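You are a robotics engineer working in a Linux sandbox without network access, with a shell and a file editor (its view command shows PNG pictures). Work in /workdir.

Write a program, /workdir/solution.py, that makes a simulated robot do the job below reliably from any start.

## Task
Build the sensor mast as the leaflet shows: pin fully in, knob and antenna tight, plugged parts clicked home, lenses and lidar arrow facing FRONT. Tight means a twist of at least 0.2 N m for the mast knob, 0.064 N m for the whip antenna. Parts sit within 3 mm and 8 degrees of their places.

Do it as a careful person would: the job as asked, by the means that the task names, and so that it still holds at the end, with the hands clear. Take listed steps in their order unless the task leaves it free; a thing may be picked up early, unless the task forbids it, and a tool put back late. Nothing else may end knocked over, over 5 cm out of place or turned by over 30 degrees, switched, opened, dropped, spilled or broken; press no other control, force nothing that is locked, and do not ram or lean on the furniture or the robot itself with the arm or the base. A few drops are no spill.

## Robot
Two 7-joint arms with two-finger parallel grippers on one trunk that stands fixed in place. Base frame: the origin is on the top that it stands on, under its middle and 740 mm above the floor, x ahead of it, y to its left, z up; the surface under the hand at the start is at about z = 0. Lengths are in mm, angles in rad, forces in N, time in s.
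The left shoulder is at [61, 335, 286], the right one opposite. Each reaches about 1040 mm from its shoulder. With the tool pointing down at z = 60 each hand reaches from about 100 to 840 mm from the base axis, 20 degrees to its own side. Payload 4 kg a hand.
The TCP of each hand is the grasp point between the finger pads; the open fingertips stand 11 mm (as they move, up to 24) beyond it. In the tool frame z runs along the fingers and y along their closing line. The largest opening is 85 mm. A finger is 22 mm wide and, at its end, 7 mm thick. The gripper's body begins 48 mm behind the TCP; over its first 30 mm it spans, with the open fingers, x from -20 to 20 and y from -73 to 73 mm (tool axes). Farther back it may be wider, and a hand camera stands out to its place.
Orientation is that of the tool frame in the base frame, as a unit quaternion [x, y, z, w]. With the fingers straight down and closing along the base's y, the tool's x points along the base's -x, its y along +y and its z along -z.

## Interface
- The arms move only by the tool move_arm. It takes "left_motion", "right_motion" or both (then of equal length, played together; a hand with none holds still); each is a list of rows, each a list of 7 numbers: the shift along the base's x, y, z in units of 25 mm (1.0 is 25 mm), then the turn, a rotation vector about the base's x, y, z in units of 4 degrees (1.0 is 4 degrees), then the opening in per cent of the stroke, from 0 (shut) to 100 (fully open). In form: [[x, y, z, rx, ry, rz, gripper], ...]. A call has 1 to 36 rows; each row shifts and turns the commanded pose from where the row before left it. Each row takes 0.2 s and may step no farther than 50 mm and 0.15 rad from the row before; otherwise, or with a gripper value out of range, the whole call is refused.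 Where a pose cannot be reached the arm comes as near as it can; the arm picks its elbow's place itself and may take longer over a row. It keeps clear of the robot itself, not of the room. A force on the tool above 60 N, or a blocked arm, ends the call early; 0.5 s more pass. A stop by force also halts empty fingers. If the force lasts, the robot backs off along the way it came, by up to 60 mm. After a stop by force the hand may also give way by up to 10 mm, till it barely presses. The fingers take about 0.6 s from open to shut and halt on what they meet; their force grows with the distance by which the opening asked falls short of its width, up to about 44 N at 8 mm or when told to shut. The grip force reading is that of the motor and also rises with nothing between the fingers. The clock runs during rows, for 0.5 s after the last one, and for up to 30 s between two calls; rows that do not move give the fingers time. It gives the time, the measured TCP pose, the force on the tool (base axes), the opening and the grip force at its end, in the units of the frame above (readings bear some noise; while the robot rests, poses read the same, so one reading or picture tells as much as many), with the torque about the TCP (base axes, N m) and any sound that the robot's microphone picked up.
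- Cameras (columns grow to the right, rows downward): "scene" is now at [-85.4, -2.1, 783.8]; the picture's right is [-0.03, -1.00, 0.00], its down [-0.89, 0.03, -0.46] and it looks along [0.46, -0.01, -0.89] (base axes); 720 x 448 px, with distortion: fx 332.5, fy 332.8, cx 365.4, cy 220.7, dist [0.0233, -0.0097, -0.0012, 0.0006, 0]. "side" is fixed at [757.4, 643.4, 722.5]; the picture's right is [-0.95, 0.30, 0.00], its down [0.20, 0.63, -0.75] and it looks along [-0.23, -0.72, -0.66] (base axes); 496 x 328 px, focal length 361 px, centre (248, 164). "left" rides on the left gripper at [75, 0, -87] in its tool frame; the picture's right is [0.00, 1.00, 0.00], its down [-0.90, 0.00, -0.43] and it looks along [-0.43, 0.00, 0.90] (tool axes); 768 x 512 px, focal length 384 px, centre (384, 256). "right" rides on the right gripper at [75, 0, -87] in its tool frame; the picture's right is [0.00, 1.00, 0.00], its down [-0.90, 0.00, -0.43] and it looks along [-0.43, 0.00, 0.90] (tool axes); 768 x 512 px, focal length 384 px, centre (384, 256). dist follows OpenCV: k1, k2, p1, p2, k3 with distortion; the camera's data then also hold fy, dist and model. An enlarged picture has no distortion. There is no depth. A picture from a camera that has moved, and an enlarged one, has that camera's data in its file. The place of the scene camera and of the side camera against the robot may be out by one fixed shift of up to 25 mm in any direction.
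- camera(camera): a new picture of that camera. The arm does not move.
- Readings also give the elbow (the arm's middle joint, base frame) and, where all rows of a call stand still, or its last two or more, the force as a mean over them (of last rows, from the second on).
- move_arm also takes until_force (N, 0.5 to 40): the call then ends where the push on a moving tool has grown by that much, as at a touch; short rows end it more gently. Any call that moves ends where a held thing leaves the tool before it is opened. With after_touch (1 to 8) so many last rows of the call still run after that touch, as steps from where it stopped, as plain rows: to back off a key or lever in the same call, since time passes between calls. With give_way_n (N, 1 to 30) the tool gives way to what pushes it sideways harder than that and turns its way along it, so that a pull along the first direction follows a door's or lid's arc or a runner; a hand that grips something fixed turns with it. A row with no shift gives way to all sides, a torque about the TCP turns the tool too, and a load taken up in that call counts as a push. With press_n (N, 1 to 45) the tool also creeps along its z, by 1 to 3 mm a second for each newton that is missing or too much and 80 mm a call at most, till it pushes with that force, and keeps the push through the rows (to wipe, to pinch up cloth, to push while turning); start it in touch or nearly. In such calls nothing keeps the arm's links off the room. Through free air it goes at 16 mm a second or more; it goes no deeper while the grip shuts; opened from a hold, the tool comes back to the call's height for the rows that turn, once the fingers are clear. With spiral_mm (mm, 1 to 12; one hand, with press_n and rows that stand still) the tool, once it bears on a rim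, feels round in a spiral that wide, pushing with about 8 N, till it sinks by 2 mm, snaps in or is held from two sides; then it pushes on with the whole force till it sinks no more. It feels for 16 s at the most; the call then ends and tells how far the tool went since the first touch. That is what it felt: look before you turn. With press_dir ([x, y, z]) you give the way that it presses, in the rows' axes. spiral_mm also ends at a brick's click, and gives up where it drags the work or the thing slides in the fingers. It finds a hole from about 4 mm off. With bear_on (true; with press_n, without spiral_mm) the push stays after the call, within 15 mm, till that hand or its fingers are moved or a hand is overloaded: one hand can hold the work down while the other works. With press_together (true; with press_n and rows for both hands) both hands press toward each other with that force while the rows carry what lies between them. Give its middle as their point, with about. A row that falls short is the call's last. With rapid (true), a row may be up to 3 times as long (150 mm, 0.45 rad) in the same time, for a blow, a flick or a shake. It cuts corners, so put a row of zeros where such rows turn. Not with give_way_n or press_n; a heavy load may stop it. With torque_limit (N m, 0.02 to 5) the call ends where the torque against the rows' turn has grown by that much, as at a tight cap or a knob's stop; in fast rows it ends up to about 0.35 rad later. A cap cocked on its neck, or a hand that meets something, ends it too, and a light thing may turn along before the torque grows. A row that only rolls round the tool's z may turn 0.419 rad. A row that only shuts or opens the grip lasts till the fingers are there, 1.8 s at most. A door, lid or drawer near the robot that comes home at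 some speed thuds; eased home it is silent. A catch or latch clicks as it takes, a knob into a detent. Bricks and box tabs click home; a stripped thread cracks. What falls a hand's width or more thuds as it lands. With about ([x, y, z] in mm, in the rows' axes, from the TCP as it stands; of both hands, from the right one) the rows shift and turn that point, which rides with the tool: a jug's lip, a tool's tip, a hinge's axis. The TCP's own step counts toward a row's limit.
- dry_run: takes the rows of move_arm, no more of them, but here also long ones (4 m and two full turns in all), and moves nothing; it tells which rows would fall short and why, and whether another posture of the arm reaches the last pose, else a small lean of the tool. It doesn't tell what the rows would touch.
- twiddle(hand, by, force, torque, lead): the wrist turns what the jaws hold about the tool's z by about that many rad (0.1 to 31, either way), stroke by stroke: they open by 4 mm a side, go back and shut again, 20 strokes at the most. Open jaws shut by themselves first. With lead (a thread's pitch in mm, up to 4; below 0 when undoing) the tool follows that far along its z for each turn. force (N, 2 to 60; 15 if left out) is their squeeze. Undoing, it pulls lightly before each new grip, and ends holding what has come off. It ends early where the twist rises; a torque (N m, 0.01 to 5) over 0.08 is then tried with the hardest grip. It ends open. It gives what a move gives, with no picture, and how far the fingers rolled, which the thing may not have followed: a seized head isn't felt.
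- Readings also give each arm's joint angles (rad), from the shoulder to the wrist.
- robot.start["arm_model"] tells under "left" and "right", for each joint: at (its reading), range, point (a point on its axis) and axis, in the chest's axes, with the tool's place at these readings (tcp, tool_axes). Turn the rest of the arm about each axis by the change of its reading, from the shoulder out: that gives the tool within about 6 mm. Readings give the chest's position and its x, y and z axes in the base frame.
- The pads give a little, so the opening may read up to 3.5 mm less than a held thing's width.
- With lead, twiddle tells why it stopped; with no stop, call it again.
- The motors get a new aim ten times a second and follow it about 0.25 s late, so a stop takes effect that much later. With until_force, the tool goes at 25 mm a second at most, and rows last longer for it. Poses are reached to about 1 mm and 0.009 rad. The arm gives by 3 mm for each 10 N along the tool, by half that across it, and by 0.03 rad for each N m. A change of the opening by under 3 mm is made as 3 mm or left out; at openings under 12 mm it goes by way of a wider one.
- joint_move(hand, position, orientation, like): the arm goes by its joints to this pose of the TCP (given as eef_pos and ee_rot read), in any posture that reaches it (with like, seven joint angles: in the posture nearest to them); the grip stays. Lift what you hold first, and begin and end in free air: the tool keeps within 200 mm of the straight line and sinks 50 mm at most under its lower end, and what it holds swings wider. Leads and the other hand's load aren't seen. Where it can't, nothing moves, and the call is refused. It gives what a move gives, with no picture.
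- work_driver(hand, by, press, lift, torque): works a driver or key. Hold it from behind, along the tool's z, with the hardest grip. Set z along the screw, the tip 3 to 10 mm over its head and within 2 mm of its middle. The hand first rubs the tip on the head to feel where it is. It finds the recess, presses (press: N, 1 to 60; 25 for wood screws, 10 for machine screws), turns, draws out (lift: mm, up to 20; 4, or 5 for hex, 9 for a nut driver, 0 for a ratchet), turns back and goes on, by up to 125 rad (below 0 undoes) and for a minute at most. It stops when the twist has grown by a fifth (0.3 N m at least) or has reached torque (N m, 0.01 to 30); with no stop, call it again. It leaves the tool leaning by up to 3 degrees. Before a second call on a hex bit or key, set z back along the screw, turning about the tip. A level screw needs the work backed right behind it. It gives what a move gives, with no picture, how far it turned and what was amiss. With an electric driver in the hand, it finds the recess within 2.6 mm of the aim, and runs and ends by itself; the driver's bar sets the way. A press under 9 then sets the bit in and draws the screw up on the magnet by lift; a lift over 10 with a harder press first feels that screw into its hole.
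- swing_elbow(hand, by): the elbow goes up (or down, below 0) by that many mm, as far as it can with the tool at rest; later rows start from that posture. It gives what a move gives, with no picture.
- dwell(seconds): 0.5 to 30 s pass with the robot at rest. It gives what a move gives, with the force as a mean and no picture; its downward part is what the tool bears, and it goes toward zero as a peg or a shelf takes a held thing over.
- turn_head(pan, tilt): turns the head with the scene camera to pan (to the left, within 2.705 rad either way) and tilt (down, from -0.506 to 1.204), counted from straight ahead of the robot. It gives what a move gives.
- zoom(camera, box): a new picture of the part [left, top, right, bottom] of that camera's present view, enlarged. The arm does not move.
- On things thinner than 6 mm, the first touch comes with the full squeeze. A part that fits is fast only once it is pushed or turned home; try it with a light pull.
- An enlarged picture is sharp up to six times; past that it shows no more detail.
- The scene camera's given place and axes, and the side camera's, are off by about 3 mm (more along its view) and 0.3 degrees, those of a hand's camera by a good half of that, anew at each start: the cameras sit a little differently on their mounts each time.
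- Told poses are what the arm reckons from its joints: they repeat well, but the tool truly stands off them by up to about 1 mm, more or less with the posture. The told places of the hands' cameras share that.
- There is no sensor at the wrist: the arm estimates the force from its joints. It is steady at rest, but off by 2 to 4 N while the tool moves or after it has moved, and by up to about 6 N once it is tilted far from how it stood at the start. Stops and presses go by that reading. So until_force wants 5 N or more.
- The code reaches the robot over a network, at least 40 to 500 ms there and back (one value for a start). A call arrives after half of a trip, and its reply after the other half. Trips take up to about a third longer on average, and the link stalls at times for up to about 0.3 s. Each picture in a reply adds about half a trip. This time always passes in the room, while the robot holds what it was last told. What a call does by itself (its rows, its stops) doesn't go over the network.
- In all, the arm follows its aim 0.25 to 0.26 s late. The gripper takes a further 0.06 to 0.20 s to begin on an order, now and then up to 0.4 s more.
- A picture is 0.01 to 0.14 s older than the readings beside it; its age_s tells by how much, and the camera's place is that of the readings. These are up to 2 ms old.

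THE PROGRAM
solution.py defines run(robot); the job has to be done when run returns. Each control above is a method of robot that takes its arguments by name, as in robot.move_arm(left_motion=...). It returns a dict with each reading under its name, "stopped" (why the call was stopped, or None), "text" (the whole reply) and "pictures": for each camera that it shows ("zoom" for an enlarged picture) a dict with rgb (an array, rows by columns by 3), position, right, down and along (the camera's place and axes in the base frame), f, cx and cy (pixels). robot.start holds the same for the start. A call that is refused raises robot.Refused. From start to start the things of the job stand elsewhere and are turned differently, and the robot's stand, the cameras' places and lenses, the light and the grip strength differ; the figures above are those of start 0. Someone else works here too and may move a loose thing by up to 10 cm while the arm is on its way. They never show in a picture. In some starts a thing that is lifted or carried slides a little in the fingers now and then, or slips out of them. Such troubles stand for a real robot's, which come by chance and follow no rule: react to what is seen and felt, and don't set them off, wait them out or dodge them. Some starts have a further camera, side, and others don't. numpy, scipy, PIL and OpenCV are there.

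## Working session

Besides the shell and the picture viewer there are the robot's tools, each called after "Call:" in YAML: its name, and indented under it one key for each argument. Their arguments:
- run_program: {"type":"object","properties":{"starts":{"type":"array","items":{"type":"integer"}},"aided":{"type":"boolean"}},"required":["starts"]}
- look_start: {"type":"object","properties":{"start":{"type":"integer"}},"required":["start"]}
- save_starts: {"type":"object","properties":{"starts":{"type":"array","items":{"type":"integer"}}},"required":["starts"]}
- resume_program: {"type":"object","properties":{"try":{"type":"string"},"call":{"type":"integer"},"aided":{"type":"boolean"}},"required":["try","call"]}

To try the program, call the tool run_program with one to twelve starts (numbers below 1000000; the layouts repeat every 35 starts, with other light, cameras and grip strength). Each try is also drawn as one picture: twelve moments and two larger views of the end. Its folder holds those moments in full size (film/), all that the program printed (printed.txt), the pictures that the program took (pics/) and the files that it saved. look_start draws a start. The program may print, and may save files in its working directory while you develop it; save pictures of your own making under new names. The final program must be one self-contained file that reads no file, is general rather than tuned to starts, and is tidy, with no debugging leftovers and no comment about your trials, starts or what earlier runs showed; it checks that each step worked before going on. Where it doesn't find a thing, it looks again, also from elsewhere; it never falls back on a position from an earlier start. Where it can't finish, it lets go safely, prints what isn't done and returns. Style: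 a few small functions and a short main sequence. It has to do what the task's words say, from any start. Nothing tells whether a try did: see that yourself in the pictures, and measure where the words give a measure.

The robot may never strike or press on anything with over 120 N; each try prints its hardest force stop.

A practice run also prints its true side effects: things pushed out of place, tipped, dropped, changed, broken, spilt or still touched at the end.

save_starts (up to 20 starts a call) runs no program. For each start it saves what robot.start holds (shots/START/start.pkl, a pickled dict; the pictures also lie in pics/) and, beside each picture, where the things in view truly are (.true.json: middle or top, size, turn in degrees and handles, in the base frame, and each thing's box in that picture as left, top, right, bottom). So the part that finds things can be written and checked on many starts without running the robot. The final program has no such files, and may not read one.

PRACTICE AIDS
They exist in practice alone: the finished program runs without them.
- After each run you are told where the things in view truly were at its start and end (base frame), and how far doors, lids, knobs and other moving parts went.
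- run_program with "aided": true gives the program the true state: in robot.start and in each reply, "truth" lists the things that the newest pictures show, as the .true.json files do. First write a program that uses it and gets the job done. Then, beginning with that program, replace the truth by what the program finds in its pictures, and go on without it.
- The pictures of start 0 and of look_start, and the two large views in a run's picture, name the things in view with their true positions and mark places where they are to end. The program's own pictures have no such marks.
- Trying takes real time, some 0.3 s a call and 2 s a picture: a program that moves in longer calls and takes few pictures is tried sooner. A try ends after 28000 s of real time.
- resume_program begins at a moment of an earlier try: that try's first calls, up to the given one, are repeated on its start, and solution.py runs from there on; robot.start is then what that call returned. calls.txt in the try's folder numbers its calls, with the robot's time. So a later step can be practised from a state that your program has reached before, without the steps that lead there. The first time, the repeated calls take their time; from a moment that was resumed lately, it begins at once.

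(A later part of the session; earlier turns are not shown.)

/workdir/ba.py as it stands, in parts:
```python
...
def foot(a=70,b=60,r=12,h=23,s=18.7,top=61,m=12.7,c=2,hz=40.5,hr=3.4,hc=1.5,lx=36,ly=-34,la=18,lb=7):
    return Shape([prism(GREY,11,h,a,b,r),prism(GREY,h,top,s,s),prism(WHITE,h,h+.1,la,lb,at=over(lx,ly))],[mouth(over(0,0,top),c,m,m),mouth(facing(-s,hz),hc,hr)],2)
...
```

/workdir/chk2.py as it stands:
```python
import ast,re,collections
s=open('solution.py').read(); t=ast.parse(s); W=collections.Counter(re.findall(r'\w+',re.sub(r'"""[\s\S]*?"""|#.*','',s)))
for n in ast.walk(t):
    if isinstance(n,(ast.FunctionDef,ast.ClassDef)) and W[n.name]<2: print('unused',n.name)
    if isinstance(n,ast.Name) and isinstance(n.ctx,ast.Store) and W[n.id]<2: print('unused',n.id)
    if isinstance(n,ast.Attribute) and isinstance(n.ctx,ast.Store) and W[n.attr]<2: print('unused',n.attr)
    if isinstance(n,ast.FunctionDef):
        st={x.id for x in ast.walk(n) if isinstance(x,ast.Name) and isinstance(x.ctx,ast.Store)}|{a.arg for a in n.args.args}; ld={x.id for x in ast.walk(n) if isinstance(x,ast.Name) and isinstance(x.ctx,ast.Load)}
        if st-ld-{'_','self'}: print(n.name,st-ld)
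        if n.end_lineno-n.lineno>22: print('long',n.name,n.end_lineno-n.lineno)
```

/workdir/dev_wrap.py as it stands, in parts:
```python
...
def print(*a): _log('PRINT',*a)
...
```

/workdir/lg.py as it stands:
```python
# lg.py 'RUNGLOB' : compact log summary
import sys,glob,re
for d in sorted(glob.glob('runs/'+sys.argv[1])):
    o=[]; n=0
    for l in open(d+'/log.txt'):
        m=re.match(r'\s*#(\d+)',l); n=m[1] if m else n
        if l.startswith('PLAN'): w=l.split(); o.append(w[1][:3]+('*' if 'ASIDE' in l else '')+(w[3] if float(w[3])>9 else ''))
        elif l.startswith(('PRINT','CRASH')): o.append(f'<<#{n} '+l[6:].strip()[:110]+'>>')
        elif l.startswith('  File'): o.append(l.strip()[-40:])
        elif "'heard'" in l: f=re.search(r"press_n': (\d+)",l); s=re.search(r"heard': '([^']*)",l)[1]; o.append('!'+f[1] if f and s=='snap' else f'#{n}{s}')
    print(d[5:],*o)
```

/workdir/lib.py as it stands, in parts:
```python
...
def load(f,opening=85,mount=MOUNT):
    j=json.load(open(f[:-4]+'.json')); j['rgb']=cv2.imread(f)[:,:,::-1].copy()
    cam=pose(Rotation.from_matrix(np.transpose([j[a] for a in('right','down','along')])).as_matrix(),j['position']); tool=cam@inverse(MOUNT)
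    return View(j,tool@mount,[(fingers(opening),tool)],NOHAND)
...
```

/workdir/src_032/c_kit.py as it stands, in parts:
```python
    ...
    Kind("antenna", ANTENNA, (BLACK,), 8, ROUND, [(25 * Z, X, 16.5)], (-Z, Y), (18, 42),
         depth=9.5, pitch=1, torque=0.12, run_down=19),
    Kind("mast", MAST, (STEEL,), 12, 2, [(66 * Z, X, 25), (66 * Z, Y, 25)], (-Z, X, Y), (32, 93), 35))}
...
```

```bash
cd /workdir; python lg.py '032_*' | sed 's/ *<<#[0-9]* The sensor mast is built.>>/ OK/' | cut -c1-260; for r in 032_start138 030_start123 032_start133; do grep twidd runs/$r/log.txt | cut -c1-330; done
```

```text
032_start133 mas pin dec kno ant lid bea !27 rec !20 lam* lam !27 lam* lam !20 cam #406thud <<#406 camera: it slipped out of the fingers>> cam !27 cam !20 OK
032_start134 mas pin dec kno ant lid bea <<#200 beacon: the fingers met something on their way to it>> bea !27 rec !20 lam !20 lam*11.9 lam* lam !12 cam !27 cam !33 OK
032_start135 mas pin dec kno ant lid bea !27 rec !27 lam* lam !20 lam* lam !12 cam !27 cam*10.2 cam* cam !20 OK
032_start136 mas pin dec kno ant lid bea !27 rec !20 lam* lam !20 lam12.4 !20 cam !33 cam !33 OK
032_start137 mas pin dec kno ant lid bea* bea !27 rec !27 lam* lam !20 lam* lam !20 cam !20 cam !27 OK
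032_start138 mas pin dec kno ant lid bea* bea !20 rec !33 lam !12 lam* lam !27 cam !27 cam* cam !20 OK
032_start139 mas pin dec kno ant lid bea !27 rec <<#256 receiver: the fingers did not close on it as planned>> rec !33 lam !20 lam* lam !20 cam !27 cam !33 OK
032_start140 mas pin dec kno ant lid bea !20 rec !27 lam !20 lam* <<#297 lamp: it no longer lies where it was>> lam* lam !20 cam !20 cam* cam !33 OK
032_start141 mas pin dec kno ant lid bea <<#201 beacon: it slipped out of the fingers>> bea !20 rec !27 lam* lam !20 lam* lam !20 cam !27 cam* cam !33 OK
032_start142 mas pin dec kno ant lid bea* bea !20 rec !33 lam !20 lam* lam !20 cam !27 cam* cam !20 OK
032_start143 mas pin dec kno ant lid bea !12 rec !33 lam* lam !20 lam !20 cam !20 cam !20 OK
032_start144 mas pin dec kno ant lid bea !20 rec !27 lam* lam !10 lam* lam !27 cam !33 cam !33 OK
  #117 t326 r twidd  {'by': 30, 'torque': 0.32, 'lead': 1.25} p [418.5 -3.5 164.7] F [-0 2 -1] w 44.5  {'M': [0.42, 1.57, -0.83], 'fingers rolled': 17.977, 'strokes': 6}
  #118 t398 r twidd  {'by': 30, 'torque': 0.32, 'lead': 1.25} p [418.3 -4.3 163.3] F [0 1 1] w 44.5  {'M': [0.55, 1.44, 0.7], 'fingers rolled': 16.232, 'strokes': 6}
  #119 t435 r twidd  {'by': 30, 'torque': 0.32, 'lead': 1.25} p [419.4 -3.9 163.9] F [-1 1 -2] w 44.5 the twist at the wrist rose to the torque asked for {'M': [-0.63, 0.87, -1.37], 'fingers rolled': 3.805, 'strokes': 4}
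  #154 t575 r twidd  {'by': 30, 'torque': 0.12, 'lead': 1} p [320.9 17.7 162.3] F [1 1 -1] w 25.2  {'M': [0.76, 1.24, -1.22], 'fingers rolled': 17.802, 'strokes': 6}
  #155 t601 r twidd  {'by': 30, 'torque': 0.12, 'lead': 1} p [319.6 18.8 162.5] F [-1 2 -1] w 25.2 the twist at the wrist rose to the torque asked for {'M': [-1.0, 2.41, -1.29], 'fingers rolled': 2.513, 'strokes': 3}
  #112 t313 l twidd  {'by': 30, 'torque': 0.32, 'lead': 1.25} p [500.1 193.8 165.7] F [0 -1 0] w 44.4  {'M': [0.54, -0.42, -0.06], 'fingers rolled': 13.439, 'strokes': 5}
  #113 t385 l twidd  {'by': 30, 'torque': 0.32, 'lead': 1.25} p [500.0 194.8 162.9] F [0 -2 1] w 44.4  {'M': [0.51, -1.7, 1.01], 'fingers rolled': 15.708, 'strokes': 6}
  #114 t438 l twidd  {'by': 30, 'torque': 0.32, 'lead': 1.25} p [500.3 195.1 161.2] F [1 -1 1] w 44.4 the twist at the wrist rose to the torque asked for {'M': [1.08, -0.89, 1.23], 'fingers rolled': 8.744, 'strokes': 5}
  #148 t581 r twidd  {'by': 30, 'torque': 0.12, 'lead': 1} p [414.2 137.9 159.4] F [0 1 1] w 25.2  {'M': [-0.07, 1.36, 0.8], 'fingers rolled': 17.279, 'strokes': 6}
  #149 t620 r twidd  {'by': 30, 'torque': 0.12, 'lead': 1} p [412.2 139.5 157.6] F [-0 1 1] w 25.2 the twist at the wrist rose to the torque asked for {'M': [-0.82, 0.98, 0.82], 'fingers rolled': 5.62, 'strokes': 4}
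  #121 t334 r twidd  {'by': 30, 'torque': 0.32, 'lead': 1.25} p [489.0 -4.4 165.6] F [1 0 1] w 44.6  {'M': [1.24, 0.0, 0.88], 'fingers rolled': 17.977, 'strokes': 6}
  #122 t407 r twidd  {'by': 30, 'torque': 0.32, 'lead': 1.25} p [489.7 -3.9 164.8] F [1 0 1] w 44.6  {'M': [1.33, 0.1, 1.46], 'fingers rolled': 15.882, 'strokes': 6}
  #123 t444 r twidd  {'by': 30, 'torque': 0.32, 'lead': 1.25} p [489.0 -4.0 164.5] F [1 0 0] w 44.6 the twist at the wrist rose to the torque asked for {'M': [0.7, 0.31, 0.46], 'fingers rolled': 3.822, 'strokes': 4}
  #155 t579 r twidd  {'by': 30, 'torque': 0.12, 'lead': 1} p [390.5 21.5 153.8] F [0 1 1] w 25.1  {'M': [0.64, 1.26, 0.63], 'fingers rolled': 14.312, 'strokes': 6}
  #156 t616 r twidd  {'by': 30, 'torque': 0.12, 'lead': 1} p [390.8 21.1 152.9] F [0 0 3] w 25.1 the twist at the wrist rose to the torque asked for {'M': [0.55, 0.12, 2.47], 'fingers rolled': 4.276, 'strokes': 4}
```

```bash
cd /workdir && cat > t41.py <<'EOF'
# true turn of knob / antenna from first twiddle to last, relative to the deck, and from then to the end
import glob,pickle,numpy as np
R={'mast knob':[], 'whip antenna':[]}
for d in sorted(glob.glob('runs/02[78]_*')+glob.glob('runs/03[02]_*')):
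    start,calls=pickle.load(open(d+'/rec.pkl','rb'))
    def yaw(name,idx):
        for i in idx:
            if 0<=i<len(calls) and isinstance(calls[i][2],dict):
                T={t['name']:t for t in calls[i][2].get('truth') or []}
                if name in T and 'sensor deck' in T: return T[name]['yaw']-T['sensor deck']['yaw']
        return np.nan
    for name,tq in (('mast knob',.32),('whip antenna',.12)):
        I=[i for i,c in enumerate(calls) if c[0]=='twiddle' and c[1].get('torque')==tq]
        if I:
            a,b,e=yaw(name,range(I[0]-1,I[0]-3,-1)),yaw(name,range(I[-1],I[-1]+4)),yaw(name,range(len(calls)-1,0,-1))
            R[name].append(((b-a+180)%360-180,(e-b+180)%360-180,sum(calls[i][2]['fingers rolled'] for i in I)))
for k,v in R.items():
    v=np.array(v); v=v[np.argsort(v[:,0])]; print(k); print(' turn',v[:,0].astype(int).tolist()); print(' later',v[:,1].astype(int).tolist()); print(' rolled',v[:,2].round().astype(int).tolist())
EOF
OMP_NUM_THREADS=1 python t41.py; ls -d runs/01[34]*; for f in runs/014*/printed.txt; do echo $f; grep -i "twid\|torque\|roll" $f | cut -c1-200 | head -14; done
```

```text
mast knob
 turn [-22, -21, -21, -20, -20, -20, -19, -19, -19, -19, -19, -19, -19, -19, -18, -18, -18, -18, -18, -18, -18, -18, -18, -18, -18, -18, -17, -17, -17, -17, -17, -17, -17, -17, -17, -17, -17, -17, -17, -16, -16, -16, -16, -16, -15, -15, -15, -13]
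 later [1, 1, -1, -1, 1, 1, 1, 0, 0, 0, 0, 1, 1, 1, 1, 0, -1, 0, 0, 1, 1, 1, 0, 0, 0, 0, 0, 1, 0, 0, 1, 0, 0, 1, 0, 1, 0, 0, 1, 0, 0, 1, 1, 1, 1, -1, 0, 0]
 rolled [38, 38, 38, 38, 38, 38, 38, 38, 38, 38, 38, 38, 38, 38, 38, 38, 38, 38, 38, 38, 38, 38, 38, 38, 38, 38, 38, 38, 38, 38, 38, 38, 38, 38, 38, 38, 38, 38, 37, 38, 38, 38, 38, 38, 38, 38, 38, 38]
whip antenna
 turn [-117, -1, -1, -1, -1, -1, -1, 0, 0, 0, 0, 0, 0, 0, 0, 0, 0, 0, 0, 0, 0, 0, 0, 0, 0, 1, 1, 1, 1, 1, 1, 1, 1, 1, 1, 1, 1, 1, 1, 1, 1, 2, 2, 2, 3, 3, 3, 94]
 later [0, 0, 0, 0, 0, 1, 1, 1, 0, 0, 0, 1, 1, 0, 0, 0, 1, 0, -1, 0, -1, 0, 1, 0, 0, -1, 0, 0, 0, 0, 0, 0, 0, 0, 0, -1, 0, 0, 0, 0, 0, 0, -1, 0, 0, 0, 0, 0]
 rolled [20, 19, 18, 18, 18, 19, 19, 18, 19, 19, 19, 19, 18, 19, 19, 19, 19, 19, 19, 19, 19, 19, 18, 19, 18, 19, 19, 19, 18, 18, 18, 19, 18, 19, 18, 19, 18, 19, 19, 18, 18, 19, 19, 19, 19, 18, 19, 23]
runs/013_start5
runs/014_start5
runs/014_start5/printed.txt
0.1 t1069 [392.   21.  156.9] [0.7 0.5 0. ] [-0.21  0.04  0.22] [-0.009 -0.005]  the twist at the wrist rose to the torque asked for antenna[390, 19, 152]y137t1 foot[492, -3, 36]y135t0
0.15 t1080 [392.5  20.9 157.3] [ 0.4 -0.  -0.3] [-0.02  0.13  0.08] [-0.012 -0.008]  the twist at the wrist rose to the torque asked for antenna[390, 19, 152]y136t1 foot[492, -3, 36]y135t0
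0.2 t1091 [392.2  21.  157.7] [ 0.3 -0.4  0.2] [-0.01  0.01  0.04] [-0.019 -0.013]  the twist at the wrist rose to the torque asked for antenna[390, 19, 152]y137t1 foot[492, -3, 36]y135t0
0.3 t1103 [392.2  21.4 158. ] [ 1.3  0.  -0.1] [0.05 0.16 0.02] [-0.03  -0.004]  the twist at the wrist rose to the torque asked for antenna[390, 20, 152]y138t1 foot[492, -3, 36]y135t0
0.2 t1146 [492.   -4.  161.8] [-1.1  0.4  0.3] [-0.19 -0.17  0.17] [-0.008 -0.023]  stopped in row 5 (left hand): the torque grew by the amount asked; the deck[482, -13, 111]y133t0 knob[492, -4, 138]y
0.1 t1148 [491.9  -3.9 161.7] [-0.5  0.6 -0.3] [-0.16 -0.07  0.07] [-0.006 -0.024]  stopped in row 3 (left hand): the torque grew by the amount asked; the deck[482, -13, 111]y133t0 knob[492, -3, 138]y
0.1 t1149 [491.8  -3.7 161.7] [0.2 0.8 0. ] [-0.16  0.03  0.09] [-0.005 -0.026]  stopped in row 3 (left hand): the torque grew by the amount asked; the deck[482, -13, 111]y133t0 knob[492, -3, 138]y-14
0.1 t1150 [491.8  -3.7 161.7] [0.3 0.5 0.2] [-0.12  0.12  0.04] [-0.005 -0.026]  stopped in row 3 (left hand): the torque grew by the amount asked; the deck[482, -13, 111]y133t0 knob[492, -3, 138]y-14
0.15 t1151 [491.8  -3.7 161.7] [0.4 0.7 0.2] [-0.14  0.11  0.15] [-0.005 -0.026]  stopped in row 3 (left hand): the torque grew by the amount asked; the deck[482, -13, 111]y133t0 knob[492, -3, 138]y-1
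0.2 t1152 [491.8  -3.6 161.7] [0.6 0.8 0.4] [-0.23  0.18  0.11] [-0.006 -0.024]  stopped in row 3 (left hand): the torque grew by the amount asked; the deck[482, -13, 111]y133t0 knob[492, -3, 138]y-14
```

```bash
cd /workdir && cat pin.py; cat > t42.py <<'EOF'
# how far the pin stands out (true), max per phase
import glob,pickle,numpy as np,re
for d in sorted(glob.glob('runs/028_*')+glob.glob('runs/03[02]_*')):
    start,calls=pickle.load(open(d+'/rec.pkl','rb')); n=0; ph={}; cur=None
    for l in open(d+'/log.txt'):
        m=re.match(r'  #(\d+) ',l)
        if m: ph[int(m[1])]=cur
        if l.startswith('PLAN'): cur=l.split()[1]
    out={}; foot=None
    for i,c in enumerate(calls):
        if not isinstance(c[2],dict): continue
        cur=ph.get(i+1,cur); T={t['name']:t for t in c[2].get('truth') or []}; foot=T.get('mast foot',foot)
        if 'lock pin' in T and foot and cur not in(None,'mast','pin') and i>60:
            out.setdefault(cur[:3],[]).append(np.linalg.norm(np.subtract(T['lock pin']['centre'],foot['centre'])[:2])-8)
    print(d[5:].replace('start',''),*[f'{k} {max(v):.1f}' for k,v in out.items()])
EOF
OMP_NUM_THREADS=1 python t42.py
```

```text
import sys,pickle,glob,numpy as np
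for d in sorted(glob.glob('runs/'+sys.argv[1])):
    st,calls=pickle.load(open(d+'/rec.pkl','rb')); o=[]; last=None; F=None
    for i,(n,k,r) in enumerate(calls,1):
        if isinstance(r,str): continue
        T={t['name']:t for t in r.get('truth') or []}; F=T.get('mast foot',F)
        if 'lock pin' in T and F:
            a=np.radians(F['yaw']); v=np.subtract(T['lock pin']['centre'],F['centre']); y=round(v[0]*np.sin(a)-v[1]*np.cos(a),1)
            if np.hypot(*v[:2])<20 and y!=last: o.append(f'{i}{n[0]}:{y}'); last=y
    print(d[5:],*o)
028_100 dec 0.0 kno 2.0 ant 0.0 lid 0.0 bea 0.0 rec 0.0 lam 0.0 cam 0.0
028_101 dec 0.5 kno 1.9 ant 0.5 lid 0.5 bea 0.5 rec 0.5 lam 0.5 cam -0.2
028_102 dec 0.5 kno 1.9 ant 1.2 lid 0.5 bea -0.2 rec -0.2 lam -0.2 cam -0.2
028_103 dec -0.2 kno 1.2 ant 0.5 lid -0.2 bea -0.2 rec -0.2 lam 0.5 cam 0.5
028_85 dec 0.0 kno 2.0 ant 1.0 lid 0.0 bea 0.0 rec 0.0 lam 0.0 cam 0.0
028_93 dec 0.5 kno 2.6 ant 0.5 lid -0.2 bea -0.2 rec -0.2 lam -0.2 cam 0.5
028_94 dec 0.0 kno 1.0 ant 1.0 lid 0.0 bea 0.0 rec 0.1 lam 0.0 cam 0.0
028_95 dec 0.0 kno 2.0 ant 0.0 lid 0.0 bea 0.0 rec 0.0 lam 0.0 cam 0.0
028_96 dec 0.5 kno 0.5 ant 0.5 lid 0.5 bea 0.5 rec 0.5 lam 0.5 cam 0.5
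028_97 dec 0.0 kno 1.0 ant 1.0 lid 0.0 bea 0.0 rec 0.0 lam 0.0 cam 0.0
028_98 dec 0.5 kno 0.5 ant 0.5 lid 0.5 bea 0.5 rec 0.5 lam 0.5 cam 0.5
028_99 dec 0.5 kno 1.9 ant 1.9 lid 0.5 bea 0.5 rec 0.5 lam 0.5 cam 0.5
030_118 dec 0.0 kno 2.0 ant 0.0 lid 0.0 bea 0.0 rec 0.0 lam 0.0 cam 0.1
030_122 dec 0.0 kno 1.0 ant 0.0 lid 0.0 bea 0.0 rec 0.0 lam 0.0 cam 0.0
030_123 dec 0.0 kno 0.0 ant 0.0 lid 0.0 bea 0.0 rec 0.0 lam 0.0 cam 0.0
030_124 dec 0.5 kno 1.9 ant 0.5 lid 0.5 bea 0.5 rec 0.5 lam 0.5 cam 0.5
030_125 dec 0.0 kno 2.0 ant 0.0 lid 0.0 bea 0.0 rec 0.0 lam 0.0 cam 1.0
030_126 dec 0.0 kno 2.0 ant 0.0 lid 0.0 bea 0.0 rec 0.0 lam 0.0 cam 0.0
030_127 dec 0.5 kno 0.5 ant 0.5 lid 0.5 bea -0.2 rec -0.2 lam -0.2 cam -0.9
030_128 dec 0.5 kno 1.9 ant 0.5 lid 0.5 bea -0.2 rec -0.2 lam -0.2 cam 0.5
030_129 dec 0.0 kno 1.0 ant 0.0 lid 0.0 bea 0.0 rec 0.0 lam 0.0 cam 0.0
030_130 dec 0.0 kno 1.0 ant 0.0 lid 0.0 bea 0.0 rec 0.0 lam 0.0 cam 0.0
030_131 dec 0.5 kno 2.6 ant 1.2 lid 0.5 bea 0.5 rec 0.5 lam 0.5 cam 0.5
030_132 dec 0.0 kno 0.0 ant 0.0 lid 0.0 bea 0.0 rec 0.0 lam 0.0 cam 0.0
032_133 dec 0.5 kno 1.9 ant 0.5 lid 0.5 bea -0.2 rec -0.2 lam -0.2 cam -0.2
032_134 dec 0.5 kno 0.5 ant 1.9 lid 0.5 bea 0.5 rec -0.2 lam -0.2 cam -0.2
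032_135 dec 0.0 kno 2.0 ant 0.0 lid -1.0 bea -1.0 rec -1.0 lam -1.0 cam 0.0
032_136 dec 0.5 kno 1.9 ant -0.2 lid -0.2 bea -0.2 rec -0.2 lam -0.2 cam -0.2
032_137 dec 0.5 kno 1.9 ant 0.5 lid 0.5 bea 0.5 rec -0.2 lam -0.2 cam 0.5
032_138 dec -0.2 kno 1.2 ant 0.5 lid -0.2 bea -0.2 rec -0.2 lam -0.2 cam -0.2
032_139 dec 0.0 kno 2.0 ant 1.0 lid 0.0 bea 0.0 rec 0.0 lam 0.0 cam 0.0
032_140 dec 0.0 kno 2.0 ant 0.0 lid 0.0 bea 0.0 rec 0.0 lam 0.0 cam 0.0
032_141 dec 0.0 kno 1.0 ant 1.0 lid 0.0 bea 0.0 rec 0.0 lam 0.0 cam 0.0
032_142 dec 0.5 kno 1.9 ant 0.5 lid 0.5 bea 0.5 rec 0.5 lam 0.5 cam 0.5
032_143 dec 0.0 kno 1.0 ant 0.0 lid 0.0 bea 0.0 rec 0.1 lam 0.0 cam 0.0
032_144 dec 0.0 kno 2.0 ant 1.0 lid 0.0 bea 0.0 rec 0.0 lam 0.0 cam 0.0
```

```bash
cd /workdir && grep -n "0\.12" src/c_kit.py; sed -i '/"antenna"/s/torque=0\.12/torque=0.15/' src/c_kit.py; grep -n "torque" src/c_kit.py; grep -n "  # \|^# [A-Z]" src/*.py | sed 's/^[^#]*#/#/' | tr '\n' ' ' | cut -c1-3500
```

```text
118:         depth=9.5, pitch=1, torque=0.12, run_down=19),
84:    torque: float = 0  # with which it is tightened
108:         depth=10, pitch=1.25, torque=0.32, run_down=38),
118:         depth=9.5, pitch=1, torque=0.12, run_down=19),
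# Each part has its origin where it seats, z up and its front toward -y. The kit's origin lies on # the paints by which it is spotted # the radius of the patch that they show # how many turns about its z look the same and fit the same # middle, closing line, width and any extra cost of each place where it can be held # the sides on which it may be set down # about how far over the table its patch may lie # how far it goes into its seat # of its thread # with which it is tightened # about how many rad it takes to screw it on # best closed along its rails # The leaflet's steps in their order: the part, what takes it, and its seat there. # Each paint as normal spreads of log(red / green), log(green / blue) and log(green): means, then widths. # glare shows no cast # the doubt about a thing that stands level at a known height # shares of a shape's edges that the pictures bear out # mm for each N by which a press leaves the commanded pose beyond the tool # of its camera # as they were last commanded # the part that it holds # that part's pose in the tool # whether a click was heard since it set out for its present part # in the tool; it passes clear of the fingertips # None while its place is not known # the part to which it is fitted # whether it is fully in its seat # places where a close look found no such part # tool poses of moves that went wrong # How far the pads reach past a pinch's middle, and what that costs; the last two suit flat sides only. # the cost of setting a part down and taking it again # a part whose middle lies within so many mm of another's may be in the way of a grip on it # the turn of the part onto itself that the grip is meant for # the tool's pose in the part # the posture from which the hand closes in # the part's pose at the end # the posture that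 holds the part clear of its target # whether the part is only set down, for another grip # bites share a posture # each further detour has to gain more # clear of the table's edge # fingers that lean over the part would jam it # more than nothing where a pad has passed by a peg or a lens # a load that stops within so many mm has passed the mouth # after a failure its twin goes first # the pin creeps out as the mast is rocked 
```

```bash
cd /workdir && sed -i 's/pitch=1, torque=0\.12/pitch=1, torque=0.15/' src/c_kit.py && grep -n "torque=" src/c_kit.py && ./build.sh final && python chk2.py; cp -r src src_033; cp solution.py final_033.py
```

```text
108:         depth=10, pitch=1.25, torque=0.32, run_down=38),
118:         depth=9.5, pitch=1, torque=0.15, run_down=19),
1825 solution.py
long edge_pull 25
```

Call:
run_program:
  starts: [145,146,147,148,149,150,151,152,153,154,155,156]

```text
start 145: the program ran to its end; ended at 1670 s after 579 calls; force stops 0; side effects: none; picture: runs/033_start145/film.png
truly, at the start (base frame, mm): square mast middle [658.0, -28.0, 66.0], turned 135.0 degrees; lock pin middle [474.0, 149.0, 28.0], turned 135.0 degrees; sensor deck middle [605.0, -227.0, 30.0], turned 135.0 degrees; mast lidar middle [284.0, 63.0, 38.0], turned 65.0 degrees; mast knob middle [590.0, -77.0, 23.0], turned -84.0 degrees; whip antenna middle [293.0, 209.0, 47.0], turned 135.0 degrees; mast camera middle [738.0, -163.0, 32.0], turned 14.0 degrees; mast camera middle [321.0, 249.0, 32.0], turned 84.0 degrees; head lamp middle [849.0, -215.0, 11.0], turned -13.0 degrees; head lamp middle [435.0, 219.0, 22.0], turned -33.0 degrees; position receiver middle [131.0, 168.0, 14.0], turned -21.0 degrees; status beacon middle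 [352.0, 200.0, 22.0], turned -126.0 degrees; mast leaflet middle [321.0, -246.0, 133.0], turned 133.0 degrees; mast foot middle [491.0, -4.0, 36.0], turned 135.0 degrees; mast kit board middle [495.0, 0.0, 15.0], turned 135.0 degrees
truly, at the end (base frame, mm): square mast middle [491.0, -4.0, 81.0], turned 134.0 degrees; lock pin middle [497.0, 2.0, 42.0], turned 134.0 degrees; sensor deck middle [481.0, -14.0, 111.0], turned 134.0 degrees; mast lidar middle [457.0, -37.0, 131.0], turned 134.0 degrees; mast knob middle [491.0, -4.0, 138.0], turned -115.0 degrees; whip antenna middle [392.0, 22.0, 153.0], turned 106.0 degrees; mast camera middle [459.0, 78.0, 127.0], turned 134.0 degrees; mast camera middle [572.0, -40.0, 127.0], turned 134.0 degrees; head lamp middle [542.0, -11.0, 124.0], turned 134.0 degrees; head lamp middle [486.0, 47.0, 124.0], turned 135.0 degrees; position receiver middle [513.0, -86.0, 119.0], turned -46.0 degrees; status beacon middle [434.0, 13.0, 130.0], turned 68.0 degrees
lamp: the fingers met something on their way to it
lamp: the fingers met something on their way to it
The sensor mast is built.

start 146: the program ran to its end; ended at 1341 s after 484 calls; force stops 0; side effects: none; picture: runs/033_start146/film.png
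truly, at the start (base frame, mm): square mast middle [635.0, 295.0, 66.0], turned -180.0 degrees; lock pin middle [380.0, 291.0, 28.0], turned -180.0 degrees; sensor deck middle [738.0, 117.0, 30.0], turned -180.0 degrees; mast lidar middle [367.0, 131.0, 36.0], turned 155.0 degrees; mast knob middle [650.0, 246.0, 23.0], turned -15.0 degrees; whip antenna middle [210.0, 205.0, 47.0], turned -180.0 degrees; mast camera middle [779.0, 266.0, 32.0], turned -170.0 degrees; mast camera middle [273.0, 199.0, 32.0], turned 177.0 degrees; head lamp middle [747.0, 328.0, 22.0], turned 84.0 degrees; head lamp middle [173.0, 56.0, 22.0], turned -21.0 degrees; position receiver middle [294.0, 262.0, 24.0], turned -21.0 degrees; status beacon middle [107.0, 154.0, 11.0], turned -175.0 degrees; mast leaflet middle [421.0, -89.0, 133.0], turned -178.0 degrees; mast foot middle [500.0, 195.0, 36.0], turned -180.0 degrees; mast kit board middle [500.0, 200.0, 15.0], turned -180.0 degrees
truly, at the end (base frame, mm): square mast middle [500.0, 195.0, 81.0], turned -180.0 degrees; lock pin middle [500.0, 203.0, 42.0], turned 179.0 degrees; sensor deck middle [499.0, 180.0, 111.0], turned 179.0 degrees; mast lidar middle [499.0, 148.0, 131.0], turned 179.0 degrees; mast knob middle [500.0, 195.0, 138.0], turned -24.0 degrees; whip antenna middle [411.0, 142.0, 153.0], turned 145.0 degrees; mast camera middle [582.0, 227.0, 127.0], turned 179.0 degrees; mast camera middle [418.0, 229.0, 127.0], turned 179.0 degrees; head lamp middle [460.0, 227.0, 124.0], turned -180.0 degrees; head lamp middle [540.0, 225.0, 124.0], turned 179.0 degrees; position receiver middle [573.0, 151.0, 119.0], turned 89.0 degrees; status beacon middle [447.0, 165.0, 130.0], turned 106.0 degrees
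beacon: no free way for the left arm
The sensor mast is built.

start 147: the program ran to its end; ended at 1108 s after 408 calls; force stops 0; side effects: none; picture: runs/033_start147/film.png
truly, at the start (base frame, mm): square mast middle [645.0, -285.0, 66.0], turned 90.0 degrees; lock pin middle [641.0, -30.0, 28.0], turned 90.0 degrees; sensor deck middle [467.0, -388.0, 30.0], turned 90.0 degrees; mast lidar middle [465.0, 25.0, 38.0], turned 90.0 degrees; mast knob middle [580.0, -285.0, 23.0], turned 90.0 degrees; whip antenna middle [555.0, 140.0, 47.0], turned 90.0 degrees; mast camera middle [662.0, -425.0, 32.0], turned 162.0 degrees; mast camera middle [642.0, 253.0, 18.0], turned -161.0 degrees; head lamp middle [666.0, -523.0, 15.0], turned -103.0 degrees; head lamp middle [569.0, 195.0, 22.0], turned 15.0 degrees; position receiver middle [499.0, 161.0, 24.0], turned 14.0 degrees; status beacon middle [719.0, 183.0, 18.0], turned -35.0 degrees; mast leaflet middle [254.0, -252.0, 133.0], turned 97.0 degrees; mast foot middle [545.0, -150.0, 36.0], turned 90.0 degrees; mast kit board middle [550.0, -150.0, 15.0], turned 90.0 degrees; duster middle [406.0, -639.0, 17.0], its own corners [[378.0, -672.0, 1.0], [343.0, -549.0, 4.0], [372.0, -549.0, 1.0], [511.0, -683.0, 2.0]], 33% lying open
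truly, at the end (base frame, mm): square mast middle [545.0, -150.0, 81.0], turned 90.0 degrees; lock pin middle [553.0, -150.0, 42.0], turned 88.0 degrees; sensor deck middle [531.0, -150.0, 111.0], turned 90.0 degrees; mast lidar middle [497.0, -150.0, 131.0], turned 90.0 degrees; mast knob middle [545.0, -150.0, 138.0], turned 81.0 degrees; whip antenna middle [490.0, -62.0, 153.0], turned 48.0 degrees; mast camera middle [579.0, -232.0, 127.0], turned 89.0 degrees; mast camera middle [578.0, -68.0, 127.0], turned 90.0 degrees; head lamp middle [577.0, -190.0, 124.0], turned 89.0 degrees; head lamp middle [576.0, -110.0, 124.0], turned 90.0 degrees; position receiver middle [503.0, -224.0, 119.0], turned -90.0 degrees; status beacon middle [515.0, -98.0, 130.0], turned 76.0 degrees; duster middle [406.0, -639.0, 17.0], its own corners [[378.0, -672.0, 1.0], [343.0, -549.0, 4.0], [372.0, -549.0, 1.0], [511.0, -683.0, 2.0]], 33% lying open
The sensor mast is built.

start 148: the program ran to its end; ended at 1286 s after 487 calls; force stops 0; side effects: none; picture: runs/033_start148/film.png
truly, at the start (base frame, mm): square mast middle [635.0, 295.0, 66.0], turned -180.0 degrees; lock pin middle [380.0, 291.0, 28.0], turned 180.0 degrees; sensor deck middle [738.0, 117.0, 30.0], turned -180.0 degrees; mast lidar middle [325.0, 115.0, 38.0], turned 180.0 degrees; mast knob middle [635.0, 230.0, 23.0], turned -180.0 degrees; whip antenna middle [210.0, 205.0, 47.0], turned -180.0 degrees; mast camera middle [754.0, 353.0, 32.0], turned 65.0 degrees; mast camera middle [107.0, 153.0, 21.0], turned 135.0 degrees; head lamp middle [860.0, 389.0, 18.0], turned 75.0 degrees; head lamp middle [334.0, 376.0, 15.0], turned 76.0 degrees; position receiver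 middle [201.0, 76.0, 24.0], turned -5.0 degrees; status beacon middle [168.0, 193.0, 22.0], turned 141.0 degrees; mast leaflet middle [427.0, -92.0, 133.0], turned 177.0 degrees; mast foot middle [500.0, 195.0, 36.0], turned 180.0 degrees; mast kit board middle [500.0, 200.0, 15.0], turned 180.0 degrees
truly, at the end (base frame, mm): square mast middle [500.0, 195.0, 81.0], turned 180.0 degrees; lock pin middle [500.0, 203.0, 42.0], turned 179.0 degrees; sensor deck middle [500.0, 181.0, 111.0], turned 179.0 degrees; mast lidar middle [500.0, 148.0, 131.0], turned 180.0 degrees; mast knob middle [500.0, 195.0, 138.0], turned 126.0 degrees; whip antenna middle [412.0, 141.0, 153.0], turned 169.0 degrees; mast camera middle [419.0, 229.0, 127.0], turned 180.0 degrees; mast camera middle [583.0, 227.0, 127.0], turned 179.0 degrees; head lamp middle [541.0, 226.0, 124.0], turned 180.0 degrees; head lamp middle [461.0, 227.0, 124.0], turned 180.0 degrees; position receiver middle [574.0, 152.0, 119.0], turned -1.0 degrees; status beacon middle [448.0, 165.0, 130.0], turned 152.0 degrees
pin: it slipped out of the fingers
The sensor mast is built.

start 149: the program ran to its end; ended at 1252 s after 480 calls; force stops 0; side effects: none; picture: runs/033_start149/film.png
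truly, at the start (base frame, mm): square mast middle [658.0, -28.0, 66.0], turned 135.0 degrees; lock pin middle [474.0, 149.0, 28.0], turned 135.0 degrees; sensor deck middle [605.0, -215.0, 30.0], turned 135.0 degrees; mast lidar middle [318.0, 56.0, 38.0], turned 135.0 degrees; mast knob middle [602.0, -60.0, 23.0], turned -158.0 degrees; whip antenna middle [293.0, 209.0, 47.0], turned 135.0 degrees; mast camera middle [857.0, -193.0, 21.0], turned 123.0 degrees; mast camera middle [298.0, 357.0, 21.0], turned -78.0 degrees; head lamp middle [781.0, -63.0, 22.0], turned 21.0 degrees; head lamp middle [410.0, 135.0, 22.0], turned -42.0 degrees; position receiver middle [173.0, 156.0, 24.0], turned -94.0 degrees; status beacon middle [350.0, 166.0, 22.0], turned -136.0 degrees; mast leaflet middle [274.0, -221.0, 133.0], turned 147.0 degrees; mast foot middle [491.0, -4.0, 36.0], turned 135.0 degrees; mast kit board middle [495.0, 0.0, 15.0], turned 135.0 degrees; duster middle [739.0, -448.0, 17.0], its own corners [[742.0, -491.0, 1.0], [631.0, -429.0, 4.0], [651.0, -409.0, 1.0], [844.0, -404.0, 2.0]], 33% lying open
truly, at the end (base frame, mm): square mast middle [491.0, -4.0, 81.0], turned 135.0 degrees; lock pin middle [497.0, 2.0, 42.0], turned 135.0 degrees; sensor deck middle [481.0, -14.0, 111.0], turned 135.0 degrees; mast lidar middle [458.0, -37.0, 131.0], turned 135.0 degrees; mast knob middle [491.0, -4.0, 138.0], turned -162.0 degrees; whip antenna middle [391.0, 20.0, 153.0], turned 122.0 degrees; mast camera middle [573.0, -38.0, 127.0], turned 135.0 degrees; mast camera middle [457.0, 78.0, 127.0], turned 135.0 degrees; head lamp middle [542.0, -10.0, 124.0], turned 135.0 degrees; head lamp middle [485.0, 47.0, 124.0], turned 135.0 degrees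; position receiver middle [514.0, -86.0, 119.0], turned -135.0 degrees; status beacon middle [433.0, 12.0, 130.0], turned -173.0 degrees
beacon: it no longer lies where it was
The sensor mast is built.

start 150: the program ran to its end; ended at 1472 s after 550 calls; force stops 0; side effects: none; picture: runs/033_start150/film.png
truly, at the start (base frame, mm): square mast middle [635.0, 295.0, 66.0], turned -180.0 degrees; lock pin middle [380.0, 291.0, 28.0], turned -180.0 degrees; sensor deck middle [784.0, 156.0, 29.0], turned -80.0 degrees; mast lidar middle [366.0, 130.0, 35.0], turned 103.0 degrees; mast knob middle [644.0, 244.0, 23.0], turned -167.0 degrees; whip antenna middle [210.0, 205.0, 47.0], turned -180.0 degrees; mast camera middle [895.0, 339.0, 15.0], turned 70.0 degrees; mast camera middle [297.0, 331.0, 32.0], turned 32.0 degrees; head lamp middle [785.0, 316.0, 22.0], turned -103.0 degrees; head lamp middle [229.0, 253.0, 22.0], turned 75.0 degrees; position receiver middle [114.0, 152.0, 13.0], turned 100.0 degrees; status beacon middle [151.0, 265.0, 22.0], turned 123.0 degrees; mast leaflet middle [558.0, -112.0, 133.0], turned 180.0 degrees; mast foot middle [500.0, 195.0, 36.0], turned -180.0 degrees; mast kit board middle [500.0, 200.0, 15.0], turned -180.0 degrees
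truly, at the end (base frame, mm): square mast middle [500.0, 195.0, 81.0], turned -180.0 degrees; lock pin middle [500.0, 203.0, 42.0], turned -179.0 degrees; sensor deck middle [500.0, 181.0, 111.0], turned 179.0 degrees; mast lidar middle [499.0, 148.0, 131.0], turned 179.0 degrees; mast knob middle [500.0, 195.0, 138.0], turned -177.0 degrees; whip antenna middle [411.0, 142.0, 153.0], turned 168.0 degrees; mast camera middle [419.0, 230.0, 127.0], turned 179.0 degrees; mast camera middle [583.0, 226.0, 127.0], turned 179.0 degrees; head lamp middle [541.0, 225.0, 124.0], turned 179.0 degrees; head lamp middle [461.0, 227.0, 124.0], turned 178.0 degrees; position receiver middle [573.0, 151.0, 119.0], turned 89.0 degrees; status beacon middle [448.0, 165.0, 130.0], turned 148.0 degrees
beacon: the deck is not where it was
The sensor mast is built.

start 151: the program ran to its end; ended at 1335 s after 519 calls; force stops 0; side effects: none; picture: runs/033_start151/film.png
truly, at the start (base frame, mm): square mast middle [695.0, -335.0, 66.0], turned 90.0 degrees; lock pin middle [691.0, -80.0, 28.0], turned 90.0 degrees; sensor deck middle [517.0, -438.0, 30.0], turned 90.0 degrees; mast lidar middle [515.0, -25.0, 38.0], turned 90.0 degrees; mast knob middle [640.0, -323.0, 23.0], turned -103.0 degrees; whip antenna middle [605.0, 90.0, 47.0], turned 90.0 degrees; mast camera middle [718.0, -591.0, 21.0], turned -25.0 degrees; mast camera middle [745.0, -10.0, 32.0], turned -49.0 degrees; head lamp middle [639.0, -542.0, 22.0], turned 56.0 degrees; head lamp middle [558.0, 169.0, 19.0], turned 80.0 degrees; position receiver middle [463.0, 183.0, 14.0], turned -154.0 degrees; status beacon middle [506.0, 61.0, 22.0], turned -8.0 degrees; mast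 leaflet middle [287.0, -214.0, 133.0], turned 88.0 degrees; mast foot middle [595.0, -200.0, 36.0], turned 90.0 degrees; mast kit board middle [600.0, -200.0, 15.0], turned 90.0 degrees; duster middle [456.0, -689.0, 17.0], its own corners [[428.0, -722.0, 1.0], [393.0, -599.0, 4.0], [422.0, -599.0, 1.0], [561.0, -733.0, 2.0]], 33% lying open
truly, at the end (base frame, mm): square mast middle [595.0, -200.0, 81.0], turned 90.0 degrees; lock pin middle [603.0, -200.0, 42.0], turned 88.0 degrees; sensor deck middle [581.0, -200.0, 111.0], turned 90.0 degrees; mast lidar middle [548.0, -200.0, 131.0], turned 90.0 degrees; mast knob middle [595.0, -200.0, 138.0], turned -130.0 degrees; whip antenna middle [541.0, -112.0, 153.0], turned 62.0 degrees; mast camera middle [628.0, -118.0, 127.0], turned 90.0 degrees; mast camera middle [628.0, -282.0, 127.0], turned 90.0 degrees; head lamp middle [626.0, -240.0, 124.0], turned 91.0 degrees; head lamp middle [626.0, -160.0, 124.0], turned 90.0 degrees; position receiver middle [553.0, -274.0, 119.0], turned 180.0 degrees; status beacon middle [565.0, -148.0, 130.0], turned -114.0 degrees; duster middle [456.0, -689.0, 17.0], its own corners [[428.0, -722.0, 1.0], [393.0, -599.0, 4.0], [422.0, -599.0, 1.0], [561.0, -733.0, 2.0]], 33% lying open
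beacon: the fingers met something on their way to it
The sensor mast is built.

start 152: the program ran to its end; ended at 1421 s after 522 calls; force stops 0; side effects: none; picture: runs/033_start152/film.png
truly, at the start (base frame, mm): square mast middle [645.0, -285.0, 66.0], turned 90.0 degrees; lock pin middle [641.0, -30.0, 28.0], turned 90.0 degrees; sensor deck middle [467.0, -388.0, 30.0], turned 90.0 degrees; mast lidar middle [465.0, 25.0, 38.0], turned 90.0 degrees; mast knob middle [592.0, -294.0, 23.0], turned -72.0 degrees; whip antenna middle [555.0, 140.0, 47.0], turned 90.0 degrees; mast camera middle [694.0, -431.0, 32.0], turned 10.0 degrees; mast camera middle [621.0, 247.0, 21.0], turned -147.0 degrees; head lamp middle [635.0, -540.0, 11.0], turned 80.0 degrees; head lamp middle [536.0, 86.0, 22.0], turned 175.0 degrees; position receiver middle [482.0, 223.0, 14.0], turned -140.0 degrees; status beacon middle [591.0, 118.0, 22.0], turned -160.0 degrees; mast leaflet middle [268.0, -213.0, 133.0], turned 90.0 degrees; mast foot middle [545.0, -150.0, 36.0], turned 90.0 degrees; mast kit board middle [550.0, -150.0, 15.0], turned 90.0 degrees; duster middle [406.0, -639.0, 17.0], its own corners [[378.0, -672.0, 1.0], [343.0, -549.0, 4.0], [372.0, -549.0, 1.0], [511.0, -683.0, 2.0]], 33% lying open
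truly, at the end (base frame, mm): square mast middle [545.0, -150.0, 81.0], turned 90.0 degrees; lock pin middle [553.0, -150.0, 42.0], turned 89.0 degrees; sensor deck middle [531.0, -150.0, 111.0], turned 88.0 degrees; mast lidar middle [498.0, -149.0, 131.0], turned 88.0 degrees; mast knob middle [545.0, -150.0, 138.0], turned -69.0 degrees; whip antenna middle [493.0, -60.0, 153.0], turned 91.0 degrees; mast camera middle [576.0, -233.0, 127.0], turned 88.0 degrees; mast camera middle [581.0, -69.0, 127.0], turned 86.0 degrees; head lamp middle [578.0, -111.0, 124.0], turned 88.0 degrees; head lamp middle [575.0, -191.0, 124.0], turned 87.0 degrees; position receiver middle [501.0, -223.0, 119.0], turned 178.0 degrees; status beacon middle [516.0, -97.0, 130.0], turned 35.0 degrees; duster middle [406.0, -639.0, 17.0], its own corners [[378.0, -672.0, 1.0], [343.0, -549.0, 4.0], [372.0, -549.0, 1.0], [511.0, -683.0, 2.0]], 33% lying open
pin: it slipped out of the fingers
camera: it slipped out of the fingers
camera: it no longer lies where it was
camera: it slipped out of the fingers
The sensor mast is built.

start 153: the program ran to its end; ended at 1168 s after 434 calls; force stops 0; side effects: none; picture: runs/033_start153/film.png
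truly, at the start (base frame, mm): square mast middle [695.0, -335.0, 66.0], turned 90.0 degrees; lock pin middle [691.0, -80.0, 28.0], turned 90.0 degrees; sensor deck middle [517.0, -438.0, 30.0], turned 90.0 degrees; mast lidar middle [527.0, -44.0, 38.0], turned 175.0 degrees; mast knob middle [644.0, -350.0, 23.0], turned -139.0 degrees; whip antenna middle [605.0, 90.0, 47.0], turned 90.0 degrees; mast camera middle [642.0, -427.0, 32.0], turned 101.0 degrees; mast camera middle [745.0, 60.0, 32.0], turned 52.0 degrees; head lamp middle [732.0, -549.0, 22.0], turned 120.0 degrees; head lamp middle [602.0, 26.0, 22.0], turned 60.0 degrees; position receiver middle [728.0, 155.0, 24.0], turned -149.0 degrees; status beacon middle [538.0, 153.0, 22.0], turned -17.0 degrees; mast leaflet middle [288.0, -244.0, 133.0], turned 91.0 degrees; duster middle [456.0, -689.0, 17.0], its own corners [[428.0, -722.0, 1.0], [393.0, -599.0, 4.0], [422.0, -599.0, 1.0], [561.0, -733.0, 2.0]], 33% lying open; mast foot middle [595.0, -200.0, 36.0], turned 90.0 degrees; mast kit board middle [600.0, -200.0, 15.0], turned 90.0 degrees
truly, at the end (base frame, mm): square mast middle [595.0, -200.0, 81.0], turned 90.0 degrees; lock pin middle [603.0, -200.0, 42.0], turned 88.0 degrees; sensor deck middle [581.0, -200.0, 111.0], turned 90.0 degrees; mast lidar middle [548.0, -200.0, 131.0], turned 90.0 degrees; mast knob middle [595.0, -200.0, 138.0], turned -144.0 degrees; whip antenna middle [541.0, -112.0, 153.0], turned 91.0 degrees; mast camera middle [629.0, -282.0, 127.0], turned 91.0 degrees; mast camera middle [628.0, -118.0, 127.0], turned 90.0 degrees; head lamp middle [627.0, -240.0, 124.0], turned 89.0 degrees; head lamp middle [626.0, -160.0, 124.0], turned 93.0 degrees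; position receiver middle [553.0, -274.0, 119.0], turned 180.0 degrees; status beacon middle [565.0, -148.0, 130.0], turned 74.0 degrees; duster middle [456.0, -689.0, 17.0], its own corners [[428.0, -722.0, 1.0], [393.0, -599.0, 4.0], [422.0, -599.0, 1.0], [561.0, -733.0, 2.0]], 33% lying open
The sensor mast is built.

start 154: the program ran to its end; ended at 1518 s after 489 calls; force stops 0; side effects: none; picture: runs/033_start154/film.png
truly, at the start (base frame, mm): square mast middle [587.0, -28.0, 66.0], turned 135.0 degrees; lock pin middle [403.0, 149.0, 28.0], turned 135.0 degrees; sensor deck middle [534.0, -227.0, 30.0], turned 135.0 degrees; mast lidar middle [280.0, 46.0, 35.0], turned -106.0 degrees; mast knob middle [531.0, -84.0, 23.0], turned 86.0 degrees; whip antenna middle [223.0, 209.0, 47.0], turned 135.0 degrees; mast camera middle [756.0, -116.0, 32.0], turned 35.0 degrees; mast camera middle [105.0, 114.0, 32.0], turned -98.0 degrees; head lamp middle [671.0, -241.0, 22.0], turned 44.0 degrees; head lamp middle [347.0, 121.0, 22.0], turned -123.0 degrees; position receiver middle [156.0, 194.0, 24.0], turned 10.0 degrees; status beacon middle [318.0, 256.0, 22.0], turned -70.0 degrees; mast leaflet middle [271.0, -247.0, 133.0], turned 137.0 degrees; mast foot middle [421.0, -4.0, 36.0], turned 135.0 degrees; mast kit board middle [424.0, 0.0, 15.0], turned 135.0 degrees; duster middle [669.0, -448.0, 17.0], its own corners [[671.0, -491.0, 1.0], [560.0, -429.0, 4.0], [581.0, -409.0, 1.0], [774.0, -404.0, 2.0]], 33% lying open
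truly, at the end (base frame, mm): square mast middle [421.0, -4.0, 81.0], turned 135.0 degrees; lock pin middle [426.0, 2.0, 42.0], turned 134.0 degrees; sensor deck middle [411.0, -14.0, 111.0], turned 135.0 degrees; mast lidar middle [387.0, -37.0, 131.0], turned 135.0 degrees; mast knob middle [421.0, -4.0, 138.0], turned 65.0 degrees; whip antenna middle [321.0, 20.0, 153.0], turned 138.0 degrees; mast camera middle [387.0, 78.0, 127.0], turned 135.0 degrees; mast camera middle [502.0, -38.0, 127.0], turned 137.0 degrees; head lamp middle [472.0, -10.0, 124.0], turned 136.0 degrees; head lamp middle [415.0, 47.0, 124.0], turned 135.0 degrees; position receiver middle [444.0, -86.0, 119.0], turned 45.0 degrees; status beacon middle [363.0, 12.0, 130.0], turned 64.0 degrees
deck: it slipped out of the fingers
The sensor mast is built.

start 155: the program ran to its end; ended at 1326 s after 505 calls; force stops 0; side effects: none; picture: runs/033_start155/film.png
truly, at the start (base frame, mm): square mast middle [635.0, 295.0, 66.0], turned -180.0 degrees; lock pin middle [380.0, 291.0, 28.0], turned -180.0 degrees; sensor deck middle [738.0, 117.0, 30.0], turned -180.0 degrees; mast lidar middle [325.0, 115.0, 38.0], turned -180.0 degrees; mast knob middle [621.0, 223.0, 23.0], turned -137.0 degrees; whip antenna middle [210.0, 205.0, 47.0], turned -180.0 degrees; mast camera middle [770.0, 252.0, 31.0], turned 146.0 degrees; mast camera middle [161.0, 323.0, 32.0], turned 83.0 degrees; head lamp middle [735.0, 223.0, 22.0], turned -148.0 degrees; head lamp middle [212.0, 318.0, 22.0], turned 177.0 degrees; position receiver middle [153.0, 148.0, 24.0], turned 124.0 degrees; status beacon middle [246.0, 86.0, 22.0], turned -43.0 degrees; mast leaflet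 middle [482.0, -87.0, 133.0], turned 178.0 degrees; mast foot middle [500.0, 195.0, 36.0], turned -180.0 degrees; mast kit board middle [500.0, 200.0, 15.0], turned -180.0 degrees
truly, at the end (base frame, mm): square mast middle [500.0, 195.0, 81.0], turned 180.0 degrees; lock pin middle [500.0, 203.0, 42.0], turned 179.0 degrees; sensor deck middle [500.0, 181.0, 111.0], turned 179.0 degrees; mast lidar middle [499.0, 148.0, 131.0], turned 179.0 degrees; mast knob middle [500.0, 195.0, 138.0], turned -132.0 degrees; whip antenna middle [411.0, 143.0, 153.0], turned 139.0 degrees; mast camera middle [419.0, 230.0, 127.0], turned 178.0 degrees; mast camera middle [583.0, 227.0, 127.0], turned 178.0 degrees; head lamp middle [461.0, 227.0, 124.0], turned 179.0 degrees; head lamp middle [541.0, 226.0, 124.0], turned 179.0 degrees; position receiver middle [573.0, 152.0, 119.0], turned 89.0 degrees; status beacon middle [448.0, 166.0, 130.0], turned 126.0 degrees
beacon: it slipped out of the fingers
The sensor mast is built.

start 156: the program ran to its end; ended at 1373 s after 496 calls; force stops 0; side effects: none; picture: runs/033_start156/film.png
truly, at the start (base frame, mm): square mast middle [635.0, 295.0, 66.0], turned -180.0 degrees; lock pin middle [380.0, 291.0, 28.0], turned 180.0 degrees; sensor deck middle [738.0, 117.0, 30.0], turned -180.0 degrees; mast lidar middle [325.0, 115.0, 38.0], turned 180.0 degrees; mast knob middle [635.0, 230.0, 23.0], turned -180.0 degrees; whip antenna middle [210.0, 205.0, 47.0], turned -180.0 degrees; mast camera middle [897.0, 277.0, 21.0], turned 16.0 degrees; mast camera middle [147.0, 257.0, 32.0], turned 144.0 degrees; head lamp middle [808.0, 260.0, 22.0], turned 68.0 degrees; head lamp middle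 [206.0, 144.0, 22.0], turned 140.0 degrees; position receiver middle [186.0, 75.0, 24.0], turned -3.0 degrees; status beacon middle [142.0, 172.0, 22.0], turned -66.0 degrees; mast leaflet middle [563.0, -102.0, 133.0], turned 175.0 degrees; mast foot middle [500.0, 195.0, 36.0], turned 180.0 degrees; mast kit board middle [500.0, 200.0, 15.0], turned 180.0 degrees
truly, at the end (base frame, mm): square mast middle [502.0, 193.0, 81.0], turned 178.0 degrees; lock pin middle [502.0, 201.0, 42.0], turned 178.0 degrees; sensor deck middle [501.0, 179.0, 111.0], turned 178.0 degrees; mast lidar middle [500.0, 146.0, 131.0], turned 179.0 degrees; mast knob middle [502.0, 193.0, 138.0], turned -176.0 degrees; whip antenna middle [412.0, 142.0, 153.0], turned 176.0 degrees; mast camera middle [421.0, 229.0, 127.0], turned 178.0 degrees; mast camera middle [585.0, 224.0, 127.0], turned 178.0 degrees; head lamp middle [542.0, 223.0, 124.0], turned 179.0 degrees; head lamp middle [462.0, 226.0, 124.0], turned 179.0 degrees; position receiver middle [574.0, 149.0, 119.0], turned -2.0 degrees; status beacon middle [449.0, 165.0, 130.0], turned 135.0 degrees
The sensor mast is built.
```

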